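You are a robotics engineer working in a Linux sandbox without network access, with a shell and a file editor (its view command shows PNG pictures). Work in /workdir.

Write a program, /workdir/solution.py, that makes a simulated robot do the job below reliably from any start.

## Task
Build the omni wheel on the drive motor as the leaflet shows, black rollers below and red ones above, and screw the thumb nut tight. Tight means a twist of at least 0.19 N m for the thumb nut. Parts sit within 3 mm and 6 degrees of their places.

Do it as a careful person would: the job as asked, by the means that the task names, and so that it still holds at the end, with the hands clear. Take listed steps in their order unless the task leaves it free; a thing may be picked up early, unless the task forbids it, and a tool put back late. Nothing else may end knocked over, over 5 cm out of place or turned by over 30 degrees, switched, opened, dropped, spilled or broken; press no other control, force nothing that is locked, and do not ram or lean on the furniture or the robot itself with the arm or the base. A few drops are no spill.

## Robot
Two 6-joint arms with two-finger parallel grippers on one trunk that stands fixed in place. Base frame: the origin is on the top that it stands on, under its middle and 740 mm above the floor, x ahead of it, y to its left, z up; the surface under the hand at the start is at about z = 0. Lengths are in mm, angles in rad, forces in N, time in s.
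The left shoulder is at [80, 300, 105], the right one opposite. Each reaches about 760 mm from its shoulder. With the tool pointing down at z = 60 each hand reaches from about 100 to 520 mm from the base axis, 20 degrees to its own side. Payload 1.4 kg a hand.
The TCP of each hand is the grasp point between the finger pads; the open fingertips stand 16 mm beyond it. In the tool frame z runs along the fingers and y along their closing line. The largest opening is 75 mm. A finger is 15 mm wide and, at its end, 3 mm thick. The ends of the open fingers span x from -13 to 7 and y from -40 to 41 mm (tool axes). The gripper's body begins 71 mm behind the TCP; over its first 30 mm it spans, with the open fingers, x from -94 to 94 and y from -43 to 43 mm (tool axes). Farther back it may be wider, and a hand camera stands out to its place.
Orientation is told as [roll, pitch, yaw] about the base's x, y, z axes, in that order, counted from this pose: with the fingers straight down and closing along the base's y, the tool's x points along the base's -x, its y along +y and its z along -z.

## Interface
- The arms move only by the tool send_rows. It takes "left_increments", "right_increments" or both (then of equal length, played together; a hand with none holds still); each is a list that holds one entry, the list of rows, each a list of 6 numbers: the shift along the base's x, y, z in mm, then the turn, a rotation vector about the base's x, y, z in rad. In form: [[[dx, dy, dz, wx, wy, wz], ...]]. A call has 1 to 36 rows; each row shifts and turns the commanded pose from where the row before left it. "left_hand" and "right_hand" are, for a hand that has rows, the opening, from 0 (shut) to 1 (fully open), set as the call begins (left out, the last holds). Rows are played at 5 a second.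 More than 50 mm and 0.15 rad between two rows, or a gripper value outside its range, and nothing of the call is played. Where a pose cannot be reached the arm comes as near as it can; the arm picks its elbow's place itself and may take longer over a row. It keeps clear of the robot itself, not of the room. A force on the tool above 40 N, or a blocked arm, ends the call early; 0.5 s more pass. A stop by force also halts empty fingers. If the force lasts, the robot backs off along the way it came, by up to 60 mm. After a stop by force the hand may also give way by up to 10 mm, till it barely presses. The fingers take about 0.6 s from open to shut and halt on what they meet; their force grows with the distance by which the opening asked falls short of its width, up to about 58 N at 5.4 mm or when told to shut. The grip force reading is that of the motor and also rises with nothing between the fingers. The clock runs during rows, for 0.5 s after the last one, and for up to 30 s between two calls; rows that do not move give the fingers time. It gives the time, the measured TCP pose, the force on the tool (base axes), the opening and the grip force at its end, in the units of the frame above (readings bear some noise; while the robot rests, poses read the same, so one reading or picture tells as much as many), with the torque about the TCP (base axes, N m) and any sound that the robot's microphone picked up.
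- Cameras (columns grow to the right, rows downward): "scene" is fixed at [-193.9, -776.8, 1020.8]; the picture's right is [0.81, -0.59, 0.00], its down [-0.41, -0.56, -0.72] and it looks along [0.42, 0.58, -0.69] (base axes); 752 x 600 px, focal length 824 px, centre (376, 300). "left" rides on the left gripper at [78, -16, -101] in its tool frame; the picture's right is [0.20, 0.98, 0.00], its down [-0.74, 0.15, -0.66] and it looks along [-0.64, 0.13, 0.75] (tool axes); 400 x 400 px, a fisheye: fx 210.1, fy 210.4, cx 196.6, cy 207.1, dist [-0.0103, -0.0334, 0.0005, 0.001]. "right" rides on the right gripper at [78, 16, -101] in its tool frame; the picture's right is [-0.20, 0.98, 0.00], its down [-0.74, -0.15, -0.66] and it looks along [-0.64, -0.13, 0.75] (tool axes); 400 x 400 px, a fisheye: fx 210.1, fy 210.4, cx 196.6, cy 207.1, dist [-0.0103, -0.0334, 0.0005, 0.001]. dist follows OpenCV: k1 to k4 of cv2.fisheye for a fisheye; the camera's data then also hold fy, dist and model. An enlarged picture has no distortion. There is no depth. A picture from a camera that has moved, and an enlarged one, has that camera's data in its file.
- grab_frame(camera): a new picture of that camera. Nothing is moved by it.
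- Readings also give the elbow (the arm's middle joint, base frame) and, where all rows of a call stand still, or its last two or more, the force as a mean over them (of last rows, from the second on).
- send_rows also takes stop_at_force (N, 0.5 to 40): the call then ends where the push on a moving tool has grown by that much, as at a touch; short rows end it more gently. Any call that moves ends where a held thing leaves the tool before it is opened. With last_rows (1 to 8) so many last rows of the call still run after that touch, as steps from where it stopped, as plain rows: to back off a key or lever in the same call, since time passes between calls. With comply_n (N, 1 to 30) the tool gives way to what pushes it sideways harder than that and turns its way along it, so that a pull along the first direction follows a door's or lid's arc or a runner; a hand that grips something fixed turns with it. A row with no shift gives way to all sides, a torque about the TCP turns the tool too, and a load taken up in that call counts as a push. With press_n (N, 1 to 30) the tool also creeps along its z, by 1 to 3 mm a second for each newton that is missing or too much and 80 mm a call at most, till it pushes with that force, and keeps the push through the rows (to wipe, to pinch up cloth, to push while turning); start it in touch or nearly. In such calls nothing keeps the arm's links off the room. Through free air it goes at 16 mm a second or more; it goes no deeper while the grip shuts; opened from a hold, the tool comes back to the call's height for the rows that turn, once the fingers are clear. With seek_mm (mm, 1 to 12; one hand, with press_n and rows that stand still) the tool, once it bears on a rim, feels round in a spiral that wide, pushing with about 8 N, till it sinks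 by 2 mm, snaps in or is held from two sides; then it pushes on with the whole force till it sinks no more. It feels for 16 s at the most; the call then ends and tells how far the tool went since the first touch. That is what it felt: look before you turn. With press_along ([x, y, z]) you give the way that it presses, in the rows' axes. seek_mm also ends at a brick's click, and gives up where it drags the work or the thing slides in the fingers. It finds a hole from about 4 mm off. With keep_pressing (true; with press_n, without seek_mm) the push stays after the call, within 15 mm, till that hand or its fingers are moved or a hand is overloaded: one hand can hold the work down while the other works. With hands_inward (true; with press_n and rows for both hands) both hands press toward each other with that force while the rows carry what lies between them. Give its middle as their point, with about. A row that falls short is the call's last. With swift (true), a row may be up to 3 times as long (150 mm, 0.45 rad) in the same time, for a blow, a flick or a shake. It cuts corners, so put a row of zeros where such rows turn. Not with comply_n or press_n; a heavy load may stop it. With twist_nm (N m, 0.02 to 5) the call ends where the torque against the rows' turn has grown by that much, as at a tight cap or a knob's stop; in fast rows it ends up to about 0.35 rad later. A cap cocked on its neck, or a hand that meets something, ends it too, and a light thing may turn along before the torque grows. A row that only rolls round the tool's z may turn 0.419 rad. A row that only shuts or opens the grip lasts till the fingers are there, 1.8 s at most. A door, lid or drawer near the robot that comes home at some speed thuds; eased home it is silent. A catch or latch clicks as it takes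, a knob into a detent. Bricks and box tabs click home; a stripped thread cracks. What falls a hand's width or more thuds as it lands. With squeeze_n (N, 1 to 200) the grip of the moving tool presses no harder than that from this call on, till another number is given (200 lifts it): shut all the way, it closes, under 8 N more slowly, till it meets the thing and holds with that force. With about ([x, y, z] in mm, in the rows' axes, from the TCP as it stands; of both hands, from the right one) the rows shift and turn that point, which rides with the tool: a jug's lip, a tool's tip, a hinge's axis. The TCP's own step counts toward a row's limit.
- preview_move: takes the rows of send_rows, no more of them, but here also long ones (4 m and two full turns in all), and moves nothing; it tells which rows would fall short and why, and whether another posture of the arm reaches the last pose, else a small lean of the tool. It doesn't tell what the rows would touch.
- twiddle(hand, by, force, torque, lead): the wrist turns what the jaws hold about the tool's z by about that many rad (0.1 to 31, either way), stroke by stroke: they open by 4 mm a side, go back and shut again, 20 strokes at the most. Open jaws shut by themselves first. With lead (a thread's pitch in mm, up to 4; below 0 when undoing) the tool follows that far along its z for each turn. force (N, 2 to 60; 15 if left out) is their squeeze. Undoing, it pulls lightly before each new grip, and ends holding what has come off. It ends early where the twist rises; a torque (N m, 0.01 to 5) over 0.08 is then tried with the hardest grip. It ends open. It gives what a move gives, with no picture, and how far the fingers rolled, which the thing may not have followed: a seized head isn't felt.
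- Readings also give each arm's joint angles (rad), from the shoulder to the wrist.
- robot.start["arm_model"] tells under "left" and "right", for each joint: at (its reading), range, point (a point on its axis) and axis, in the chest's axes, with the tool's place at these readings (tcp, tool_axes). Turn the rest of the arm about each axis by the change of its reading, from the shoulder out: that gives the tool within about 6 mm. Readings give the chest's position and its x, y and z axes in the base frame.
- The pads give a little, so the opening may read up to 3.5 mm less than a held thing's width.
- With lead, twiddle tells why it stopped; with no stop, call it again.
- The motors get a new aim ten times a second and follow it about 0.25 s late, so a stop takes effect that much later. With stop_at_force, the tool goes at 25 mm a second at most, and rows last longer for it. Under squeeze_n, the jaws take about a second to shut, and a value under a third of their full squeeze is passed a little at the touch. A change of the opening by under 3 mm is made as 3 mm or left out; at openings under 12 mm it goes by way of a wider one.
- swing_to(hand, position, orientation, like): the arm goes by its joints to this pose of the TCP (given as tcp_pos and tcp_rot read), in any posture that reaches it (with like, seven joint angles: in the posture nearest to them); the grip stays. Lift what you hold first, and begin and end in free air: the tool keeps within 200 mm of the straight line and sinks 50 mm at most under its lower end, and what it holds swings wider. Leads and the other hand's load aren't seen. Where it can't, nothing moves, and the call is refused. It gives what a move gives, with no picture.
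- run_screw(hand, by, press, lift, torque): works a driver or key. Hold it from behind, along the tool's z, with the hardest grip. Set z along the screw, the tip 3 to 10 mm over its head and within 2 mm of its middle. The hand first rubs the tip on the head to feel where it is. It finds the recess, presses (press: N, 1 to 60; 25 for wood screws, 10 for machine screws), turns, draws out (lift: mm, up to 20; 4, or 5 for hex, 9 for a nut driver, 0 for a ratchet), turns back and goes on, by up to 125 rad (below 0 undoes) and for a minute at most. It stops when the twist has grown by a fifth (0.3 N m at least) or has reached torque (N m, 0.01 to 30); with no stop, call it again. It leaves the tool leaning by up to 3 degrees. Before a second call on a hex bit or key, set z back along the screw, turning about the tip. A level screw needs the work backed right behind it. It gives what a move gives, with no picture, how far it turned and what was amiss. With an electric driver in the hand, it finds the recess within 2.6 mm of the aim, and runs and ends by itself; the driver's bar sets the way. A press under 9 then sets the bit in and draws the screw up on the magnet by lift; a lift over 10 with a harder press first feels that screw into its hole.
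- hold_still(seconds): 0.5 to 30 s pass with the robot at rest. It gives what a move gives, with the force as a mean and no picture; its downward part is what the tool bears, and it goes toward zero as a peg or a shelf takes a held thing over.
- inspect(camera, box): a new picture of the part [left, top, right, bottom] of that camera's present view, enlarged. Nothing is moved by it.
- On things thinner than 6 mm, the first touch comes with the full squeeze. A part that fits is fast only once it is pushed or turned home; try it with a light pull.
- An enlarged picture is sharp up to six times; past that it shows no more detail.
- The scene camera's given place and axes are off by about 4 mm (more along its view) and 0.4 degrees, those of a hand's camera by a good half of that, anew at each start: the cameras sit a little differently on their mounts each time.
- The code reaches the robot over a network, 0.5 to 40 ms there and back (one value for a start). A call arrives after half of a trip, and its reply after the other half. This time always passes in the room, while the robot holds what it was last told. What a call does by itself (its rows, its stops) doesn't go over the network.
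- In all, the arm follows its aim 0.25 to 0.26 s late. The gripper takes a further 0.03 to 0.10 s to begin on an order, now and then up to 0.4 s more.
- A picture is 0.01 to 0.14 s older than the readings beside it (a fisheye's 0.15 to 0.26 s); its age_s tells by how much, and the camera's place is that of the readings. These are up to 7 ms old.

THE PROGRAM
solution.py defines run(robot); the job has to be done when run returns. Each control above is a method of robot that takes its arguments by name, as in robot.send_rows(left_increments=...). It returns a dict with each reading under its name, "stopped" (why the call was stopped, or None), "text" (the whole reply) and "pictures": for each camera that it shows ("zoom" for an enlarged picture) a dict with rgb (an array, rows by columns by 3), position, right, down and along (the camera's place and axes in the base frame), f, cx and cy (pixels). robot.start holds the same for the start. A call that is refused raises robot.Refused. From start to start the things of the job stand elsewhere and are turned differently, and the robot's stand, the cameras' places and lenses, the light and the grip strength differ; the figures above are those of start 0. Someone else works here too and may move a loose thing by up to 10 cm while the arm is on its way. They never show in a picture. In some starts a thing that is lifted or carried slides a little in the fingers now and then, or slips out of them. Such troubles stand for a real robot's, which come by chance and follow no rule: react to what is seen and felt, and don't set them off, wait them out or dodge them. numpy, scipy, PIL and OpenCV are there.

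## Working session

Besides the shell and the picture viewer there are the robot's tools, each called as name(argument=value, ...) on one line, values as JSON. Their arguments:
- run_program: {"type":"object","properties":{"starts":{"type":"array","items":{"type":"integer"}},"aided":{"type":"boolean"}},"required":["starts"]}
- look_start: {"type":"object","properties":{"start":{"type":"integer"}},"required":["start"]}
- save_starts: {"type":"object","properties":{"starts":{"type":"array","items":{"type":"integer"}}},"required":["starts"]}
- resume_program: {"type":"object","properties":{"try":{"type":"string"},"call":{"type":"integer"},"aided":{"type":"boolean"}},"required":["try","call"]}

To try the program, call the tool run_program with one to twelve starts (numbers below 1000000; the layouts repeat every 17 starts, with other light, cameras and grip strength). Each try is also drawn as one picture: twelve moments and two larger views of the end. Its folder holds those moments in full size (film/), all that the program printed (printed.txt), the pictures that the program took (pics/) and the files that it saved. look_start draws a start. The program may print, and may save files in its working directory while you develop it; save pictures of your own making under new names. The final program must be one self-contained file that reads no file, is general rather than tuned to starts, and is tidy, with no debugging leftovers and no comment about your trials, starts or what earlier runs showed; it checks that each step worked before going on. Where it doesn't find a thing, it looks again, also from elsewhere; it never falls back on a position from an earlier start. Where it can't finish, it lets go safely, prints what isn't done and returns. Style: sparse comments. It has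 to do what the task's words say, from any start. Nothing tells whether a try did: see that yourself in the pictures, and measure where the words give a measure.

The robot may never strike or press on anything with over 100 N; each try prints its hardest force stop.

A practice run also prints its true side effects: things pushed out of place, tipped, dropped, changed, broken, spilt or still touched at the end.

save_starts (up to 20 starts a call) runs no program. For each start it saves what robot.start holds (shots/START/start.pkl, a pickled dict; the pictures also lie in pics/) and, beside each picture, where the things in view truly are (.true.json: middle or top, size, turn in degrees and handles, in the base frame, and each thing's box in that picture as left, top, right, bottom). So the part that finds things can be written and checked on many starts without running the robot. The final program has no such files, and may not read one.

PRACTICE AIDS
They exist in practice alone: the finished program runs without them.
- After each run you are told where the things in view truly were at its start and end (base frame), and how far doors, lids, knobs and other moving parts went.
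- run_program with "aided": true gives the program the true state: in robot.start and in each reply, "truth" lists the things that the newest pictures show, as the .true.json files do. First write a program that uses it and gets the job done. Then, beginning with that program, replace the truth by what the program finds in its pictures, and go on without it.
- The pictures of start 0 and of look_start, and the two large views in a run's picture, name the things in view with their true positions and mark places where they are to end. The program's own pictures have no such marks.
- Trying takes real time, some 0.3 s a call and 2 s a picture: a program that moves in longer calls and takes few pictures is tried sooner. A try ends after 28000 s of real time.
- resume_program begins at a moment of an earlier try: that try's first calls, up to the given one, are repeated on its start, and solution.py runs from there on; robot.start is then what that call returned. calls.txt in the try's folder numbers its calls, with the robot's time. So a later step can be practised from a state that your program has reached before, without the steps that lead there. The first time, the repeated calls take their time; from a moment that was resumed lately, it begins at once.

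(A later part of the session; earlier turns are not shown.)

```bash
cd /workdir/dev; wc -l src/*.py; cp -r src src_031; cat build.py; cat src/h_work.py
```

```text
   89 src/a_base.py
  215 src/b_shapes.py
  340 src/c_fit.py
   62 src/d_kin.py
  237 src/e_robot.py
  160 src/f_plan.py
  200 src/g_survey.py
  499 src/h_work.py
   45 src/z_main.py
 1847 total
"""build.py            final program (debug lines stripped)
build.py dbg [extra]  with exp/dbg.py logging (and extra files at the end)"""
import glob,sys,os,re
d=os.path.dirname(os.path.abspath(__file__))
src=''.join(open(f).read() for f in sorted(glob.glob(d+'/src/[a-z]_*.py')))
if len(sys.argv)==1: src=re.sub(r'(?m)^ *log\(.*\n','',src)
else: src+=''.join(open(f).read() for f in [d+'/exp/dbg.py']+sys.argv[2:])
open(d+'/../solution.py','w').write(src.rstrip()+'\n')


# ---------------------------------------------------------------- handling the parts

ANCHOR = pose([0, 0, 110])
OPENING = (dict.fromkeys(PLATES, (54, 44)) | dict.fromkeys(ROLLERS, (41, 36))
           | {"nut": (54, 47), "edge": (50, 47), "ends": (49, 49)})
WIDTH = dict.fromkeys(PLATES, 34) | dict.fromkeys(ROLLERS, 26) | {"nut": 35, "edge": 35, "ends": 39}
SQUEEZE = {"black": 22, "red": 22, "nut": 22}
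TIGHT = 0.42  # N m at the wrist, of which up to 0.19 is the arm's own friction
ON_SHAFT = spread([0.3, 0.3, 3], 0.5)

Plan = collections.namedtuple("Plan", "cost arm thing seat way tool turn", defaults=[None] * 6)
Loose = collections.namedtuple("Loose", "arm part left_at tool")  # let go on the wheel, but not yet seen to sit


class Work(Bench):
    """Takes parts and fits them, watching through the hand's camera.

    self.seen is the motor's pose as that camera sees it, so it shares the errors of the hand's readings.
    self.meant is the pose in the hand at which the held part was meant to be gripped.
    """

    def __init__(self, robot):
        super().__init__(robot)
        self.seen, self.meant = np.eye(4), np.eye(4)
        self.failures = 0
        self.tight = False
        self.rng = np.random.default_rng(0)

    def top_plate(self):
        return [t for t in self.wheel if t.name in PLATES or t.name == "motor"][-1]

    def free_seats(self, name):
        if name not in ROLLERS:
            return [pose(UP * (PLATES[name][0] if name in PLATES else NUT_SEAT))]
        plate = self.top_plate()
        places = [plate.T @ L for L in seats(plate.name)]
        return [L for L in places if all(norm(t.place - L[:3, 3]) > 20 for t in self.fitted(name))]

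    def hold_at_seat(self, arm, name, seat, tool, room, bound=np.inf):
        if name == "nut":
            return best_sweep(arm, self.motor, tool, room, OPENING[name][1])[:2]
        rise = 10 if name in ROLLERS else 132 - seat[2, 3]
        return best_hold(arm, self.motor @ seat, tool, grips(name)[1], room, OPENING[name][1], (0, rise), bound)

    def options(self, name):
        """Arms and holds, the cheapest first; after a failure their order is shaken up."""
        shake = functools.partial(self.rng.uniform, 0, self.failures)
        arms = [((arm is not self.arm) + shake() / 2, arm) for arm in self.arms]
        return sorted(((c + more + shake(), arm, tool) for c, tool in grips(name)[0] for more, arm in arms),
                      key=lambda option: option[0])

    def choose(self, name, seat, way):
        """The best arm, part and hold for bringing a part to a seat, or with no seat just for taking it."""
        sources = [(t, self.room(self.group(t))) for t in self.named(name)]
        room, best = self.room(self.wheel), Plan(np.inf)
        cramped = 7 if name in ROLLERS and seat is not None else np.inf
        for cost, arm, tool in self.options(way):
            if seat is not None and cost < best.cost:
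                more, turn = self.hold_at_seat(arm, name, seat, tool, room, best.cost - cost)
                cost += np.inf if turn is None else more
            for thing, around in sources if cost < best.cost else []:
                more, turn = best_hold(arm, thing.T, tool, grips(way)[1], around, OPENING[way][0], (0, 20),
                                       min(best.cost - cost, cramped))
                if turn is not None:
                    best = Plan(cost + more, arm, thing, seat, way, tool, turn)
        return best

    def next_plan(self, name, places):
        """The hardest seat comes first, while there is a choice of parts; failing that, any hold on a part."""
        plans = [plan for plan in (self.choose(name, seat, name) for seat in places) if plan.arm]
        if plans:
            return max(plans, key=lambda p: p.cost)
        ways = [name] + ["ends"] * (name in ROLLERS) + ["edge"] * (name == "nut")
        return min((self.choose(name, None, way) for way in ways), key=lambda p: p.cost)

    def see(self, name, T, known, views=None):
        """A close look at one part; where its model suits the picture poorly, other poses are tried too."""
        arm, views = self.arm, views or [self.arm.camera.zoom(outline(name, T), 8)]
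        parts = [((CLOSE_UPS if arm.load else SHAPES)[name], np.eye(4))]
        blockers = arm.parts() + (self.wheel_parts(self.seen) if norm((T - self.seen)[:2, 3]) < 65 else [])
        found = fit(views, parts, T, (T, known), blockers)
        if found.score < 0.7:
            starts = slipped(T, arm.T) + slipped(arm.T @ self.meant, arm.T) if arm.load else scattered(T, 2, 5)
            rough = lock_on(views[0], name, starts, blockers).T
            other = fit(views, parts, rough, (rough, known), blockers)
            found = other if other.merit > found.merit + 0.03 else found
        if found.score < 0.55 and name in ROLLERS and not arm.load:
            other = lock_on(arm.camera.zoom(outline(name, T), 22), name, pointings(T), blockers)
            found = other if other.merit > found.merit + 0.1 else found
        if found.merit < (0.33 if name == "white" else 0.4):
            raise Setback("the " + name + " is out of sight")
        return alike(name, found.T, T)

    def way_up(self, X):
        """Tells the two sides of the nut at pose X apart, by its boss."""
        view, blockers = self.arm.camera.zoom(outline("nut", X), 10), self.arm.parts()
        fits = [fit([view], [(WHOLE_NUT, np.eye(4))], T, (T, spread(2, 3)), blockers) for T in (X, X @ OVER)]
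        log('way up', tilt_of(X) / DEG, [(round(f.score, 2), f.count) for f in fits])
        return max(fits, key=lambda f: f.score + f.count / 800).T

    def spot(self, name, T, outfits):
        view, blockers = self.arm.camera.whole(), self.arm.with_load()
        found = max((find_near(view, name, T, blockers, riders) for riders in outfits), key=lambda f: f.merit)
        log('spot', name, found.score, found.count, o6(offset(found.T, T)))
        if found.merit < (0.6 if name in (*ROLLERS, "nut") else 0.5):
            raise Setback("the " + name + " is not where it was")
        return found.T

    def check_place(self, name, now, before):
        """Calls for a new plan if a thing is far from where the present one has it."""
        if norm(now[:2, 3] - before[:2, 3]) > 25 + 10 * self.failures or abs(yaw_of(now @ inv(before))) > 15 * DEG:
            raise Moved("the " + name + " lies elsewhere")

    def grasp(self, name, X, tool, hover, width):
        """Brings the open hand over a part and then down to its hold, looking after each move, and shuts it."""
        arm = self.arm
        for tries in range(8):
            error = offset(shifted(X @ tool, (0 if tries else hover) * UP), arm.T)
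            log('pick', tries, o6(error))
            if tries and max(norm(error[:2]) / 1.5, abs(error[2]) / 2, norm(error[3:]) / (3 * DEG)) < max(tries / 4, 1):
                break
            if norm(error[:3]) > 7 or norm(error[3:]) > 3 * DEG:
                arm.glide(nudged(arm.T, error))
            else:
                arm.trim(arm.T[:3, 3], error[:3])
            X = self.see(name, X, spread(4, 2))
        if norm(offset(X @ tool, arm.T)[:3]) > 5:
            raise Setback("the hand does not get to the " + name)
        arm.grip(0, 7, squeeze_n=SQUEEZE.get(name, 200))
        log('gap', arm.gap, arm.reply[arm.side + '_grasp_force'])
        if abs(arm.gap - width) > 5:
            raise Setback("the " + name + " is not gripped")
        arm.load, self.meant = Thing(name, inv(arm.T) @ X), inv(tool)

    def take(self, plan):
        arm, thing, name = self.arm, plan.thing, plan.thing.name
        self.travel(arm.eased(shifted(thing.T @ plan.turn @ plan.tool, 55 * UP)), OPENING[plan.way][0])
        (base, *riders), before = self.group(thing), thing.T
        Y = self.spot(base.name, base.T, [[(t.shape, inv(base.T) @ t.T) for t in riders]])
        change = alike(base.name, Y, base.T) @ inv(base.T)
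        X = change @ before
        for t in (base, *riders):
            t.T = upright(X[:3, 3] * [1, 1, 0], yaw_of(change)) @ pose(before[:3, 3] * [-1, -1, 0]) @ t.T
        self.check_place(name, X, before)
        lies = self.see(name, X, spread(8, 5))
        lies = self.way_up(lies) if name == "nut" else lies
        if norm(offset(lies, thing.T)[3:]) > 20 * DEG:
            thing.T = pose(thing.place + (lies - X)[:3, 3], lies[:3, :3])
            thing.T = settled(thing.T) if name == "nut" else thing.T
            raise Moved("the " + name + " has tipped")
        if arm.own_room(arm.chain.solve(np.array([X @ plan.turn @ plan.tool])), arm.gap)[0] < -1:
            raise Moved("the " + name + " lies too near the arm for this hold")
        self.grasp(name, lies @ plan.turn, plan.tool, 20, WIDTH[plan.way])
        self.things.remove(thing)
        arm.glide(shifted(arm.T, 40 * UP))
        arm.load.T = inv(arm.T) @ self.see(name, arm.held(), spread(4, 5))
        log('held', o6(offset(inv(arm.load.T), plan.tool)), arm.gap)

    def set_down(self):
        """Lays the held part on a bare spot near the table's middle, as nearly the right way up as its hold allows."""
        arm, name, view = self.arm, self.arm.load.name, self.scene.whole()
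        size, opening = norm(arm.load.shape.points[:, :2]).max() + 20, round(arm.gap) + 11
        parts = cKDTree(np.concatenate([apply(T, shape.skin(8)) for shape, T in self.parts()]))
        spots = np.array(list(itertools.product(range(120, 481, 30), range(-300, 301, 30), [0])))
        bare = view.shows(spots[:, None] + np.r_[ring(size, 0, 12), ring(size / 2, 0, 6)], "green").mean(1)
        costs = norm(spots - [250, 0, 0]) + 1000 * (1 - bare) + self.rng.uniform(0, 60, len(spots))
        turns_, room = [(0.0, turned(2, a * DEG)) for a in range(0, 360, 15)], self.room([])
        leans = (0, 50, -50, 90, -90, 180) if name == "nut" else (0,)
        for lean, spot in itertools.product(leans, spots[np.argsort(costs)]):
            tool = resting(name, lean) @ inv(arm.load.T)
            if tool[2, 2] < -0.3 and parts.query(spot)[0] > size:
                turn = best_hold(arm, pose(spot), tool, turns_, room, opening, (0, 20), 8)[1]
                if turn is not None:
                    break
        else:
            raise Setback("there is no room to lay the " + name + " down")
        T = pose(spot) @ turn @ tool
        log('SET DOWN', name, spot, yaw_of(turn) / DEG, lean, arm.chain.solve(T))
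        self.travel(arm.eased(shifted(T, 45 * UP)))
        arm.glide(shifted(T, -5 * UP), 6)
        arm.grip(opening, 4)
        self.things.append(Thing(name, settled(T @ arm.load.T) if lean else T @ arm.load.T))
        arm.load = None
        arm.glide(shifted(arm.T, 55 * UP), 10)

    def find_wheel(self):
        self.motor_lost, before = True, self.motor
        self.seen = self.spot("motor", before, self.outfits())
        self.motor_lost, self.motor = False, upright((self.seen @ ANCHOR)[:3, 3] * [1, 1, 0], yaw_of(self.seen))
        self.check_place("motor", self.motor, before)

    def refit_wheel(self, views, known, without=None):
        A, parts = self.seen @ ANCHOR, self.wheel_parts(inv(ANCHOR), without)
        blockers = self.arm.with_load() + ([(without.shape, self.seen @ without.T)] if without else [])
        found = fit(views, parts, A, (A, known), blockers)
        for _ in range(2 * (found.score < 0.6)):
            starts = [shifted(found.T, d) for d in 5 * np.r_[np.eye(3), -np.eye(3)]]
            found = max([found] + [fit(views, parts, S, (S, known), blockers) for S in starts], key=lambda f: f.score)
        self.seen = found.T @ inv(ANCHOR)
        if found.score < 0.4:
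            self.find_wheel()

    def sight(self, known=spread(3, 1.2)):
        """Sees the held part and the wheel together."""
        arm, load, X, top = self.arm, self.arm.load, self.arm.held(), self.top_plate()
        wide = apply(self.seen, ring(45, 60, 8) if top.name == "motor" else ring(60, top.place[2] + 6, 12))
        views = [arm.camera.zoom(outline(load.name, X), 8), arm.camera.zoom(np.r_[wide, [X[:3, 3]]], 6)]
        now = self.see(load.name, X, spread(2, 3), views)
        load.T = inv(arm.T) @ now
        if norm(offset(now, X)[3:]) > 12 * DEG:
            raise Moved("the " + load.name + " has turned in the fingers")
        self.refit_wheel(views, known)
        if top.name != "motor":
            P = self.seen @ top.T
            P = fit(views, [(top.shape, np.eye(4))], P, (P, spread(1, [0.5, 0.5, 2])),
                    arm.with_load() + self.wheel_parts(self.seen, top), (6, 3)).T
            self.turn_plate(top, yaw_of(inv(self.seen) @ P))
            self.seen = P @ inv(top.T)

    def turn_plate(self, plate, yaw):
        """Notes a plate's play on the shaft; its rollers turn with it."""
        turn = turned(2, np.clip(wrap(yaw, np.pi / 2), -0.07, 0.07) - yaw_of(plate.T))
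        for t in self.wheel:
            if t is plate or ROLLERS.get(t.name) == plate.name:
                t.T = turn @ t.T

    def line_up(self, base, seat, height, tolerance):
        """Brings the held part over a seat (in the frame of a fitted part) so that the shoulder would lower it there."""
        arm = self.arm
        for tries in range(10):
            X, goal = arm.held(), self.seen @ base.T @ seat
            above = turn_between(self.seen[:3, 2], UP) @ (X[:3, 3] - goal[:3, 3])
            lowered = arm.chain.forward(arm.raised(arm.q, -above[2])) @ arm.load.T
            miss = -above - (lowered[:3, 3] - X[:3, 3])
            turn = rotvec(alike(arm.load.name, goal, lowered)[:3, :3] @ lowered[:3, :3].T)
            log('line', height, 'above', above[2], 'miss', miss[:2], 'turn', turn / DEG)
            coarse = abs(above[2] - height) > 9 or norm(miss[:2]) > 6 or norm(turn[:2]) > 3 * DEG
            if not coarse and max(norm(miss[:2]), abs(turn[2]) / (1.5 * DEG)) < tolerance * max(tries / 2.5, 1):
                return above[2]
            if coarse:
                q = arm.chain.solve(nudged(lowered, np.r_[miss, turn]) @ inv(arm.load.T))
                if arm.chain.slack(q) < -0.06:
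                    raise Moved("the seat is out of reach with this hold")
                arm.follow([arm.raised(q, height)], 10)
            else:
                arm.trim(X[:3, 3], [*miss[:2], (height - above[2]) * (abs(height - above[2]) > 3)], turn[2])
            self.sight()
        raise Setback("the " + arm.load.name + " does not get over its seat")

    def bring(self, seat):
        """Carries the part over its seat, clear above the shaft, and finds the wheel there."""
        arm = self.arm
        height = SHAFT_TOP + 38 - seat[2, 3] - arm.load.shape.points[:, 2].min() / 2
        self.travel(arm.raised(arm.chain.solve(self.motor @ seat @ inv(arm.load.T)), height))
        self.find_wheel()
        self.sight(spread(6, 3))

    def lies(self, base, seat):
        """Where the held part is, seen from its seat."""
        return inv(self.seen @ base.T @ seat) @ self.arm.held()

    def locate(self, part, known):
        """Sees the wheel, and where a part that is not held lies on it: at its place, or caught above it."""
        arm = self.arm
        views = [arm.camera.zoom(outline(part.name, self.seen @ part.T), 12),
                 arm.camera.zoom(apply(self.seen, np.r_[ring(62, 60, 12), ring(62, 130, 12)]), 6)]
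        self.refit_wheel(views, spread(4, 1.5), part)
        X, blockers = self.seen @ part.T, arm.parts() + self.wheel_parts(self.seen, part)
        found = fit(views, [(part.shape, np.eye(4))], X, (X, known), blockers)
        if found.score < (0.45 if part.name in ("white", "nut") else 0.65):
            starts = [X @ upright(z * UP, a * DEG) for z in range(0, 140 - int(part.place[2]), 6) for a in (0, 22, 45, -22)]
            found = max(found, lock_on(views[1], part.name, starts, blockers), key=lambda f: f.merit)
        lies = inv(self.seen) @ alike(part.name, found.T, X)
        log('LIES', part.name, o6(offset(lies, part.T)), found.score, 'z', lies[2, 3], 'yaw', yaw_of(self.seen) / DEG)
        if found.score < 0.4:
            raise Setback("the " + part.name + " is not to be seen on the wheel")
        return lies

    def leave(self, seat, M):
        """Notes that the held part is now loose on the wheel, which stands at pose M."""
        arm, load = self.arm, self.arm.load
        self.loose, arm.load = Loose(arm, Thing(load.name, seat), inv(M) @ arm.held(), inv(load.T)), None

    def let_go(self, seat):
        self.leave(seat, self.seen)
        self.arm.grip(OPENING[self.loose.part.name][1], 4)
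        self.arm.glide(shifted(self.arm.T, 25 * UP), 8)
        return self.sits(self.loose)

    def look_again(self):
        """Goes back to the loose part; if it is not seen now, it will be sought on the table."""
        arm, part, left_at, tool = loose = self.loose
        self.use(arm)
        self.travel(arm.eased(shifted(self.motor @ left_at @ tool, 45 * UP)), OPENING[part.name][1])
        self.find_wheel()
        self.loose = None
        if self.sits(loose):
            return True
        self.back_off()
        return False

    def sits(self, loose):
        """Tells whether a part that was let go sits in its place; one that does not is gripped again."""
        arm, part, left_at, tool = loose
        leeway = 2 if part.name == "nut" else 1
        for _ in range(2):
            lies = self.locate(part, spread(4, 5))
            self.loose, error = loose, offset(lies, part.T)
            if norm(error[:3]) < 2.5 * leeway and norm(error[3:]) < 5 * DEG * leeway:
                self.loose = None
                self.wheel.append(part)
                if part.name in PLATES:
                    self.turn_plate(part, yaw_of(lies))
                arm.glide(shifted(arm.T, 30 * UP))
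                return True
        self.grasp(part.name, self.seen @ alike(part.name, lies, left_at), tool, 12, WIDTH[part.name])
        self.loose = None
        return False

    def fit_plate(self, seat, turn):
        """Lowers the plate on the square of the shaft; where it catches, it is rocked, let go, or lined up anew."""
        arm, level, base = self.arm, seat[2, 3], self.top_plate()
        at = lambda z: pose((z - base.place[2]) * UP) @ turn
        self.bring(pose(140 * UP) @ turn)
        self.line_up(base, at(140), 13, 1.5)
        left = np.inf
        for tries in range(12):
            if tries % 4 == 0:
                arm.sink(self.line_up(base, at(123), 10, 0.9) + min(123 - level, 8), 0.005)
            self.sight()
            left, before = self.lies(base, at(level))[2, 3], left
            aside = offset(self.seen @ base.T @ at(level + left), arm.held())[[0, 1, 5]]
            log('plate left', left, o6(offset(self.lies(base, at(level)), np.eye(4))), 'read', arm.T[2, 3], arm.reply[arm.side + '_wrist_force'])
            if left < 1.5 or tries % 4 == 3 and norm(aside[:2]) < 2.2:
                if self.let_go(upright(level * UP, yaw_of(base.T))):
                    return
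            elif left + level < 121.5 and 9 < left < before - 1.5:
                arm.follow(arm.line(shifted(arm.T, -left * UP)), 5, extra=0.003)
            elif tries % 4 < 3:
                arm.rock(np.clip(left, 2, 6), 3 * DEG, aside)
        raise Setback("the " + arm.load.name + " plate does not go home")

    def fit_roller(self, place, turn):
        """Lowers the roller into its notches; where a pin catches, it lifts and aims a little aside."""
        arm, base = self.arm, self.top_plate()
        seat, caught = inv(base.T) @ place @ turn, []
        self.bring(place @ turn)
        self.line_up(base, seat, 42, 6)
        for tries in range(7):
            aim = min(np.arange(-3, 3.1, 0.25), key=lambda x: abs(x) + 3 * sum(max(1.2 - abs(x - c), 0) for c in caught))
            arm.sink(self.line_up(base, seat @ pose([aim, 0, 0]), 19.5, 0.6), 0.003)
            self.sight()
            lies = turn @ self.lies(base, seat)
            log('roller left', aim, o6(offset(lies @ inv(turn), np.eye(4))), 'read', arm.T[2, 3], arm.reply[arm.side + '_wrist_force'])
            if lies[2, 3] < min(3 + tries, 5) and self.let_go(base.T @ seat @ inv(turn)):
                return
            if lies[2, 3] > 9:
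                caught.append((inv(turn) @ lies)[0, 3])
            arm.sink(lies[2, 3] - 20)
            self.sight()
        raise Setback("the " + arm.load.name + " roller does not go in")

    def screw_path(self, X, tool, start, end, lift=0.0, step=0.13, bend=np.zeros((1, 6))):
        """Postures that turn the nut clockwise from pose X and down its thread, from one angle to another."""
        poses = [nudged(X, np.polyval(bend, a)) @ upright(-PITCH * a / (2 * np.pi) * UP, -a) @ tool
                 for a in np.linspace(start, end, int(abs(end - start) / step) + 2)]
        return [self.arm.raised(q, lift) for q in self.arm.chain.solve(np.array(poses))]

    def fit_nut(self, seat, turn):
        """Sets the nut on the shaft, aiming nearer or farther if it catches, and starts it on the thread."""
        arm, base, tip = self.arm, self.wheel[0], pose(141 * UP) @ turn
        self.bring(tip)
        away = -unit((inv(arm.load.T) @ arm.mount)[:3, 3] * [1, 1, 0])
        for aim, rocking in itertools.product((0, 2.5, -2.5, 0, 5, -5), (False, True)):
            if rocking:
                arm.rock(4, 0, np.zeros(3))
            else:
                arm.sink(self.line_up(base, tip @ pose(aim * away), 8, 0.6) + 5, 0.003)
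            self.sight()
            log('nut left', self.lies(base, pose(THREAD_TOP * UP))[2, 3])
            if self.lies(base, pose(THREAD_TOP * UP))[2, 3] < 2:
                arm.follow(self.screw_path(arm.held(), inv(arm.load.T), 0, 45 * DEG, -1.5)[1:], 30, 0)
                if self.let_go(pose(THREAD_TOP * UP)):
                    return
                break
        raise Setback("the nut does not go on the shaft")

    def rehearse(self, nut, tool, angle):
        """Goes back through the stroke above the nut; gives how the readings' error changes along it."""
        stops, sights = np.linspace(angle, 0, 3), []
        self.travel(self.screw_path(self.motor @ nut.T, tool, angle, angle, 50)[0], OPENING["nut"][0])
        self.find_wheel()
        for start, end in zip([angle, *stops], stops):
            self.arm.follow(self.screw_path(self.seen @ nut.T, tool, start, end, 24)[1:], 40)
            if start > end:
                self.find_wheel()
            nut.T = pose(self.locate(nut, ON_SHAFT)[2, 3] * UP)
            sights.append(self.seen @ pose(THREAD_TOP * UP))
        log('bend', *[o6(offset(S, sights[-1])) for S in sights[:2]])
        return np.polyfit(stops, [offset(S, sights[-1]) for S in sights], 2)

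    def snug(self, path, a, end, step):
        """Turns the nut in short steps with the hardest grip, and opens: (the angle reached, whether it is tight)."""
        arm, twists, tight = self.arm, [0.0], False
        arm.grip(0, 6, squeeze_n=200)
        while a < end and not tight:
            a, before = a + (0.05 if twists[-1] > 0.3 else step), a
            p, q = path(before, a)
            arm.play([q + arm.lag * np.clip((q - p) / 0.001, -1, 1)] * 2)
            twists.append(arm.twist)
            log('twist', a, arm.twist, (arm.q - q) * 1e3)
            tight = twists[-1] > TIGHT or min(twists[-4:]) > 0.8 * TIGHT
        arm.grip(OPENING["nut"][1], 4)
        return a, tight

    def tighten(self):
        """Screws the nut down stroke by stroke, with a light grip till it is nearly home."""
        (nut,), room, heights = self.fitted("nut"), self.room(self.wheel), []
        sweeps = [(best_sweep(arm, self.motor, tool, room, OPENING["nut"][1]), cost, arm, tool)
                  for cost, arm, tool in self.options("nut")]
        (_, turn, angle), _, arm, tool = min(sweeps, key=lambda s: s[0][0] + s[1])
        if turn is None:
            raise Setback("no hand can turn the nut")
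        log('SWEEP', arm.side, angle / DEG, np.arccos(-tool[2, 2]) / DEG)
        self.use(arm)
        tool, per_turn = turn @ tool, round(2 * np.pi / angle)
        bend = self.rehearse(nut, tool, angle)
        arm.follow(self.screw_path(self.seen @ nut.T, tool, 0, 0, 4)[1:], 8)
        while not self.tight:
            heights.append(self.locate(nut, ON_SHAFT)[2, 3])
            nut.T = pose(np.median(heights[-3:]) * UP)
            idle = sum(z < heights[-1] + 1 for z in heights) / per_turn
            if idle > 4 or len(heights) > 12 * per_turn:
                raise Setback("the nut does not go home")
            path = functools.partial(self.screw_path, self.seen @ nut.T, tool, bend=bend)
            log('stroke', heights[-1], idle, o6(offset(self.seen @ nut.T @ tool, arm.T)))
            arm.trim(arm.T[:3, 3], offset(self.seen @ nut.T @ tool, arm.T)[:3])
            if nut.place[2] > NUT_SEAT + 2.8 and idle < 2:
                arm.follow(path(0, angle, -1.5 * (nut.place[2] > THREAD_TOP - 1))[1:], 45, 0, wait=4, squeeze_n=15)
                arm.grip(OPENING["nut"][1], 4)
                reached, felt = angle, False
            else:
                reached, felt = self.snug(path, 0, angle - 0.05, 0.1)
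            if felt:  # a finger that has caught on something feels the same, so try again at another angle
                other = reached - 0.7 if reached > 0.7 else min(reached + 0.5, angle - 0.35)
                arm.follow(path(reached, other, 4) + path(other, other)[1:], 45)
                reached, felt = self.snug(path, other, other + 0.35, 0.05)
            self.tight = felt and nut.place[2] < NUT_SEAT + 3.5
            if not self.tight:
                arm.follow(path(reached, 0, 4), 45)

    def has_lost_load(self):
        arm = self.arm
        arm.grip(None, 2)
        return bool(arm.load) and arm.gap < WIDTH[arm.load.name] - 12

    def add(self, name):
        """Takes a part of this kind, unless a hand holds one, and fits it."""
        if self.loose and self.look_again():
            return
        places = self.free_seats(name)
        self.use(max(self.arms, key=lambda arm: (bool(arm.load), arm is self.arm)))
        if self.arm.load and self.failures > 2:
            self.set_down()
        if not self.arm.load:
            plan = self.next_plan(name, places)
            if not plan.arm:
                raise Setback("no " + name + " part is in sight and in reach")
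            log('PLAN', plan.way, plan.cost, plan.arm.side, 'pitch', np.arccos(-plan.tool[2, 2]) / DEG, plan.tool[:3, 3], plan.seat is not None and plan.seat[:3, 3])
            self.use(plan.arm)
            self.take(plan)
            places.sort(key=lambda seat: seat is not plan.seat)
        arm, room = self.arm, self.room(self.wheel)
        held_amiss = arm.gap > WIDTH[name] + 7 or arm.load.T[2, 2] > -0.4
        for seat in [] if held_amiss else places:
            turn = self.hold_at_seat(arm, name, seat, inv(arm.load.T), room)[1]
            if turn is not None:
                break
        else:
            self.set_down()
            raise Moved("the " + name + " needs another hold")
        try:
            (self.fit_plate if name in PLATES else self.fit_roller if name in ROLLERS else self.fit_nut)(seat, turn)
        except Setback:
            if self.has_lost_load() and norm((arm.held() - self.motor @ seat)[:2, 3]) < 25:
                self.leave(pose(THREAD_TOP * UP) if name == "nut" else seat, self.motor)
            raise

    def back_off(self):
        """Notes whether the part is still held, and lifts the hand clear, with a held part off the shaft."""
        arm = self.arm
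        if self.has_lost_load():
            arm.load = None
        if not arm.load:
            arm.grip(arm.gap + 10, 3)
        on_shaft = arm.load and norm((arm.held() - self.motor)[:2, 3]) < 30
        arm.glide(shifted(arm.T, max(45, SHAFT_TOP + 20 - arm.held()[2, 3] if on_shaft else 0) * UP), 10)
```

```bash
cd /workdir/dev; cat src/z_main.py src/g_survey.py
```

```text
# ---------------------------------------------------------------- the job

def build(work, refused):
    """Does one step after another; after a setback it backs off, looks again and goes on."""
    trouble = None
    for _ in range(60):
        for arm in work.arms:
            arm.leeway = min(work.failures, 6)
            arm.failed_at = arm.failed_at if trouble else []
        try:
            if trouble:
                work.back_off()
            if not work.named("leaflet"):
                work.begin()
            if work.motor is None or trouble and not isinstance(trouble, Moved):
                work.survey([work.due()] * (work.failures % 3 == 2))
            if not work.due():
                return work.tighten()
            work.add(work.due())
            trouble, work.failures = None, 0
        except (Setback, refused) as error:
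            print("Setback:", str(error)[:120])
            trouble = error
            work.failures += 1
            work.arm.failed_at += [] if isinstance(error, Moved) else [work.arm.T]
            if work.failures > 9:
                return


def run(robot):
    work = Work(robot)
    build(work, robot.Refused)
    for work.arm in sorted(work.arms, key=lambda arm: arm is not work.arm):
        for step in ([work.set_down] if work.arm.load else []) + [work.back_off, work.park]:
            try:
                step()
            except (Setback, robot.Refused) as error:
                print("Setback:", str(error)[:120])
    missing = [f"{count - len(work.fitted(name))} {name}" for name, count in STEPS.items() if len(work.fitted(name)) < count]
    if work.tight:
        print("The wheel is built and the nut is tight.")
    else:
        print("Not done: the nut is not tight; parts not fitted:", ", ".join(missing) or "none")


# ---------------------------------------------------------------- finding the things

STEPS = {"white": 1, "black": 4, "blue": 1, "red": 4, "yellow": 1, "nut": 1}
LOOKOUTS = [(side, heading) for headings in ((35, -5), (80, 120, -40)) for side in (0, 1) for heading in headings]
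SURE = 0.58
DOUBTFUL = {"motor": 0.45, "rack": 0.45, "white": 0.35, "blue": 0.3, "yellow": 0.3}

Find = collections.namedtuple("Find", "merit T racked seen view", defaults=[None] * 2)


def outline(name, T):
    return apply(T, SHAPES[name].skin(15))


def hidden(view, p, parts):
    return any(shape.blocks(apply(inv(T), view.eye), apply(inv(T), [p]))[0] for shape, T in parts)


def racked_rollers(view, stand, wanted):
    """The rollers on a rack by kind: those in its seats, and as many as are wanted of those that lie askew."""
    found = []
    for x, y in RACK_SEATS:
        X = stand @ pose([x, y, 22])
        merit, name = max((fit([view], [(SHAPES[n], np.eye(4))], X, (X, spread(2, 3)), (), (6, 3)).merit, n)
                          for n in ROLLERS)
        log('seat', x, y, name, merit)
        if merit > 0.45:
            found.append((merit, name, X))
    for name in ROLLERS:
        sure = [(SHAPES[n], T) for merit, n, T in found if merit > 0.62]
        missing = wanted[name] > sum(shape is SHAPES[name] for shape, _ in sure)
        for rough in hunt(view, name, stand[:3, 3], 150, 8, 8) if missing else []:
            if all(norm(rough[:2, 3] - T[:2, 3]) > 15 for _, T in sure):
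                best = lock_on(view, name, pointings(rough), sure)
                log('askew', name, best.score, best.count, apply(inv(stand), best.T[:3, 3]), (inv(stand) @ best.T)[:3, 0])
                if best.merit > 0.72 and abs(best.T[2, 3] - 22) < 14:
                    found.append((best.merit - 0.12, name, alike(name, best.T, rough)))
    found = [(m, name, T) for m, name, T in found if all(k <= m or norm((T - P)[:3, 3]) > 20 for k, _, P in found)]
    return {name: [Find(SURE + merit, T, True) for merit, n, T in found if n == name] for name in ROLLERS}


class Bench:
    """What lies where on the table, and what is on the motor's shaft (in the motor's frame)."""

    def __init__(self, robot):
        self.scene = Camera(robot, "scene")
        self.arms = [Arm(robot, side) for side in ("left", "right")]
        self.things = [Thing("mast", np.eye(4))]
        self.wheel = [Thing("motor", np.eye(4))]
        self.motor, self.motor_lost, self.loose = None, True, None

    def named(self, name):
        return [t for t in self.things if t.name == name]

    def fitted(self, name):
        return [t for t in self.wheel if t.name == name]

    def due(self):
        return next((name for name, count in STEPS.items() if len(self.fitted(name)) < count), None)

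    def lying(self, name):
        """How many of a kind should still lie on the table."""
        elsewhere = [*self.wheel, *(arm.load for arm in self.arms), self.loose and self.loose.part]
        return STEPS[name] - sum(thing.name == name for thing in elsewhere if thing)

    def wheel_parts(self, M, without=None):
        return [(t.shape, M @ t.T) for t in self.wheel if t is not without]

    def outfits(self):
        """What may be on the shaft: the fitted parts, with a loose one at its seat, where it was left, or gone."""
        fitted, loose = [t.part for t in self.wheel[1:]], self.loose
        return [fitted + [(loose.part.shape, T)] for T in ((loose.part.T, loose.left_at) if loose else ())] + [fitted]

    def parts(self):
        return [t.part for t in self.things] + (self.wheel_parts(self.motor) if self.motor is not None else [])

    def group(self, thing):
        """The rack with its rollers if the thing is one of them, or else the thing alone."""
        return self.named("rack") + [t for t in self.things if t.racked] if thing.racked else [thing]

    def room(self, watched):
        """The room at some of the things, or at the wheel."""
        wheel, columns = self.wheel_parts(self.motor), [arm.column() for arm in self.arms]
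        others = [t.part for t in self.things if t not in watched] + columns
        return Room(wheel, others) if watched is self.wheel else Room([t.part for t in watched], others + wheel)

    def travel(self, q, gap=None):
        arm, other = sorted(self.arms, key=lambda a: a is not self.arm)
        if np.abs(q - arm.q).max() > 0.03 or gap is not None:
            arm.reset_aim()
            path = route(arm, q, self.parts() + other.body(), gap or round(arm.gap))
            arm.follow(path, 22 if arm.load else 32, gap)

    def park(self):
        self.travel(self.arm.aloft(-25, 320))

    def use(self, arm):
        if arm is not self.arm:
            self.park()
            self.arm = arm

    def begin(self):
        """Draws both hands up and in, and finds the leaflet, the one tall thing that is in their way."""
        for arm in self.arms:
            if not arm.calibrate():
                arm.calibrate()
            arm.glide(shifted(arm.T, 80 * UP), 30, 75)
            arm.follow([arm.aloft(35, 260)])
        found = [find_leaflet(camera.whole()) for camera in (self.scene, *(arm.camera for arm in self.arms))]
        for heading in (0, 60):
            for arm in self.arms if max(f.merit for f in found) < 0.65 else []:
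                arm.follow([arm.aloft(35, 320), arm.aloft(heading, 320)])
                found += [find_leaflet(arm.camera.whole()), find_leaflet(self.scene.whole())]
        log('leaflet', [(round(f.merit, 2), f.T[:2, 3].round(), round(yaw_of(f.T) / DEG)) for f in found])
        best = max(found, key=lambda f: f.merit + 0.1 * (f is found[0]))
        if best.merit < 0.5:
            raise Setback("the leaflet is not to be seen")
        self.things.append(Thing("leaflet", best.T))

    def search(self, camera, view, name, count, taken=()):
        """The best finds of a kind in a view, each checked in an enlarged picture."""
        outfits = self.outfits() if name == "motor" else [[]]
        leaflet = [t.part for t in self.named("leaflet")]
        screens = leaflet + [t.part for t in self.named("mast")]
        screens += self.wheel_parts(self.motor) if self.motor is not None and name != "motor" else []
        screens += [p for arm in self.arms for p in (arm.with_load() if arm.camera is camera else arm.body())]
        roughs = [T for T in hunt(view, name, count=count + 12)
                  if all(norm(T[:2, 3] - p[:2]) > r for p, r in taken) and not hidden(view, T[:3, 3], leaflet)]
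        roughs.sort(key=lambda T: hidden(view, T[:3, 3] + 10 * UP, screens) and name != "motor")
        finds = []
        for rough in roughs[:count + 2]:
            zoom = camera.zoom(np.r_[outline(name, rough), apply(rough, ring(65, 110, 8 * bool(outfits[0])))], 22)
            starts = [shifted(S, k * (S[:3, 3] - view.eye)) for k in ((0,) if view.fixed else (0, -0.07, 0.07))
                      for L in lookalikes(name, rough, outfits[0]) for S in scattered(L, name in ("motor", "rack"), 14)]
            found = max((lock_on(zoom, name, starts, screens, riders) for riders in outfits), key=lambda f: f.merit)
            T = alike(name, found.T, rough) if name in ROLLERS else found.T
            place = [*T[:2, 3], (T if name in PLATES else rough)[2, 3]]
            place = place if view.fixed else grounded(view, T[:3, 3], rough[2, 3])
            T = pose(place, T[:3, :3]) if name in PLATES else upright(place, yaw_of(T))
            merit = found.score * min(found.count / (100 if name in (*ROLLERS, "nut") else 280), 1)
            log('search', camera.name, name, 'rough', rough[:2, 3], 'merit', merit, found.count, 'at', found.T[:3, 3], '->', T[:3, 3], yaw_of(T) / DEG, tilt_of(found.T) / DEG)
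            if merit > DOUBTFUL.get(name, SURE) and all(norm(T[:2, 3] - f.T[:2, 3]) > 25 or f.merit < merit for f in finds):
                finds = [f for f in finds if norm(T[:2, 3] - f.T[:2, 3]) > 25] + [Find(merit, T, False, found.T, zoom)]
            if sum(f.merit > SURE for f in finds) == count:
                break
        return sorted(finds, key=lambda f: -f.merit)[:count]

    def look_over(self, camera, doubts):
        """Notes the things that a camera shows better than they have been seen so far."""
        def note(name, finds, doubt):
            if doubt < doubts[name]:
                doubts[name] = doubt
                self.things = [t for t in self.things if t.name != name] + [Thing(name, f.T, f.racked) for f in finds]

        view, rollers, taken = camera.whole(), {name: [] for name in ROLLERS}, []
        for found in self.search(camera, view, "rack", 1) if view.fixed or max(doubts[n] for n in ROLLERS) > 0 else []:
            stand = found.T if doubts["rack"] else alike("rack", self.named("rack")[0].T, found.T)
            found.view.T = stand @ inv(found.seen) @ found.view.T
            rollers = racked_rollers(found.view, stand, {n: self.lying(n) * (doubts[n] > 0) for n in ROLLERS})
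            taken = [(apply(found.seen @ inv(stand), f.T[:3, 3]), 30) for finds in rollers.values() for f in finds]
            note("rack", [found], 0 if taken else max(1 - found.merit, 0.01))
        if doubts["motor"] > 0:
            for found in self.search(camera, view, "motor", 1, [(t.place, 110) for t in self.named("rack")]):
                if SURE - found.merit < doubts["motor"]:
                    doubts["motor"], self.motor = SURE - found.merit, found.T
        for name in STEPS:
            finds = rollers.get(name, [])
            if doubts[name] > 0 and len(finds) < self.lying(name):
                finds += self.search(camera, view, name, self.lying(name) - len(finds), taken * (name in ROLLERS))
            if finds:
                note(name, finds, self.lying(name) - len(finds) + SURE - min(f.merit for f in finds))

    def survey(self, doubted):
        """Finds the parts anew, and the motor if it is lost, by the scene camera and then from the lookouts.

        The doubted kinds are sought from the lookouts even if the scene camera shows them well.
        """
        for self.arm in sorted(self.arms, key=lambda a: a is not self.arm):
            self.park()
        self.things = self.named("mast") + self.named("leaflet")
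        doubts = {name: 9.0 * bool(self.lying(name)) for name in STEPS} | {"motor": 9.0 * self.motor_lost, "rack": 0.3}
        self.look_over(self.scene, doubts)
        doubts |= {name: max(doubts[name], 0.01) for name in doubted if doubts.get(name)}
        for k, (side, heading) in enumerate(LOOKOUTS):
            log('doubts', {n: round(float(d), 2) for n, d in doubts.items()})
            wanted = ["motor", *STEPS] if k < 4 else [self.due() or "nut"]
            if doubts["motor"] < 1 and max(doubts[name] for name in wanted) <= 0:
                break
            self.use(self.arms[side])
            try:
                self.travel(self.arm.aloft(heading, 260), None if self.arm.load else 75)
            except Setback:
                continue
            self.look_over(self.arm.camera, doubts)
        if self.motor is None:
            raise Setback("the motor is not to be seen")
        self.motor_lost = False
```

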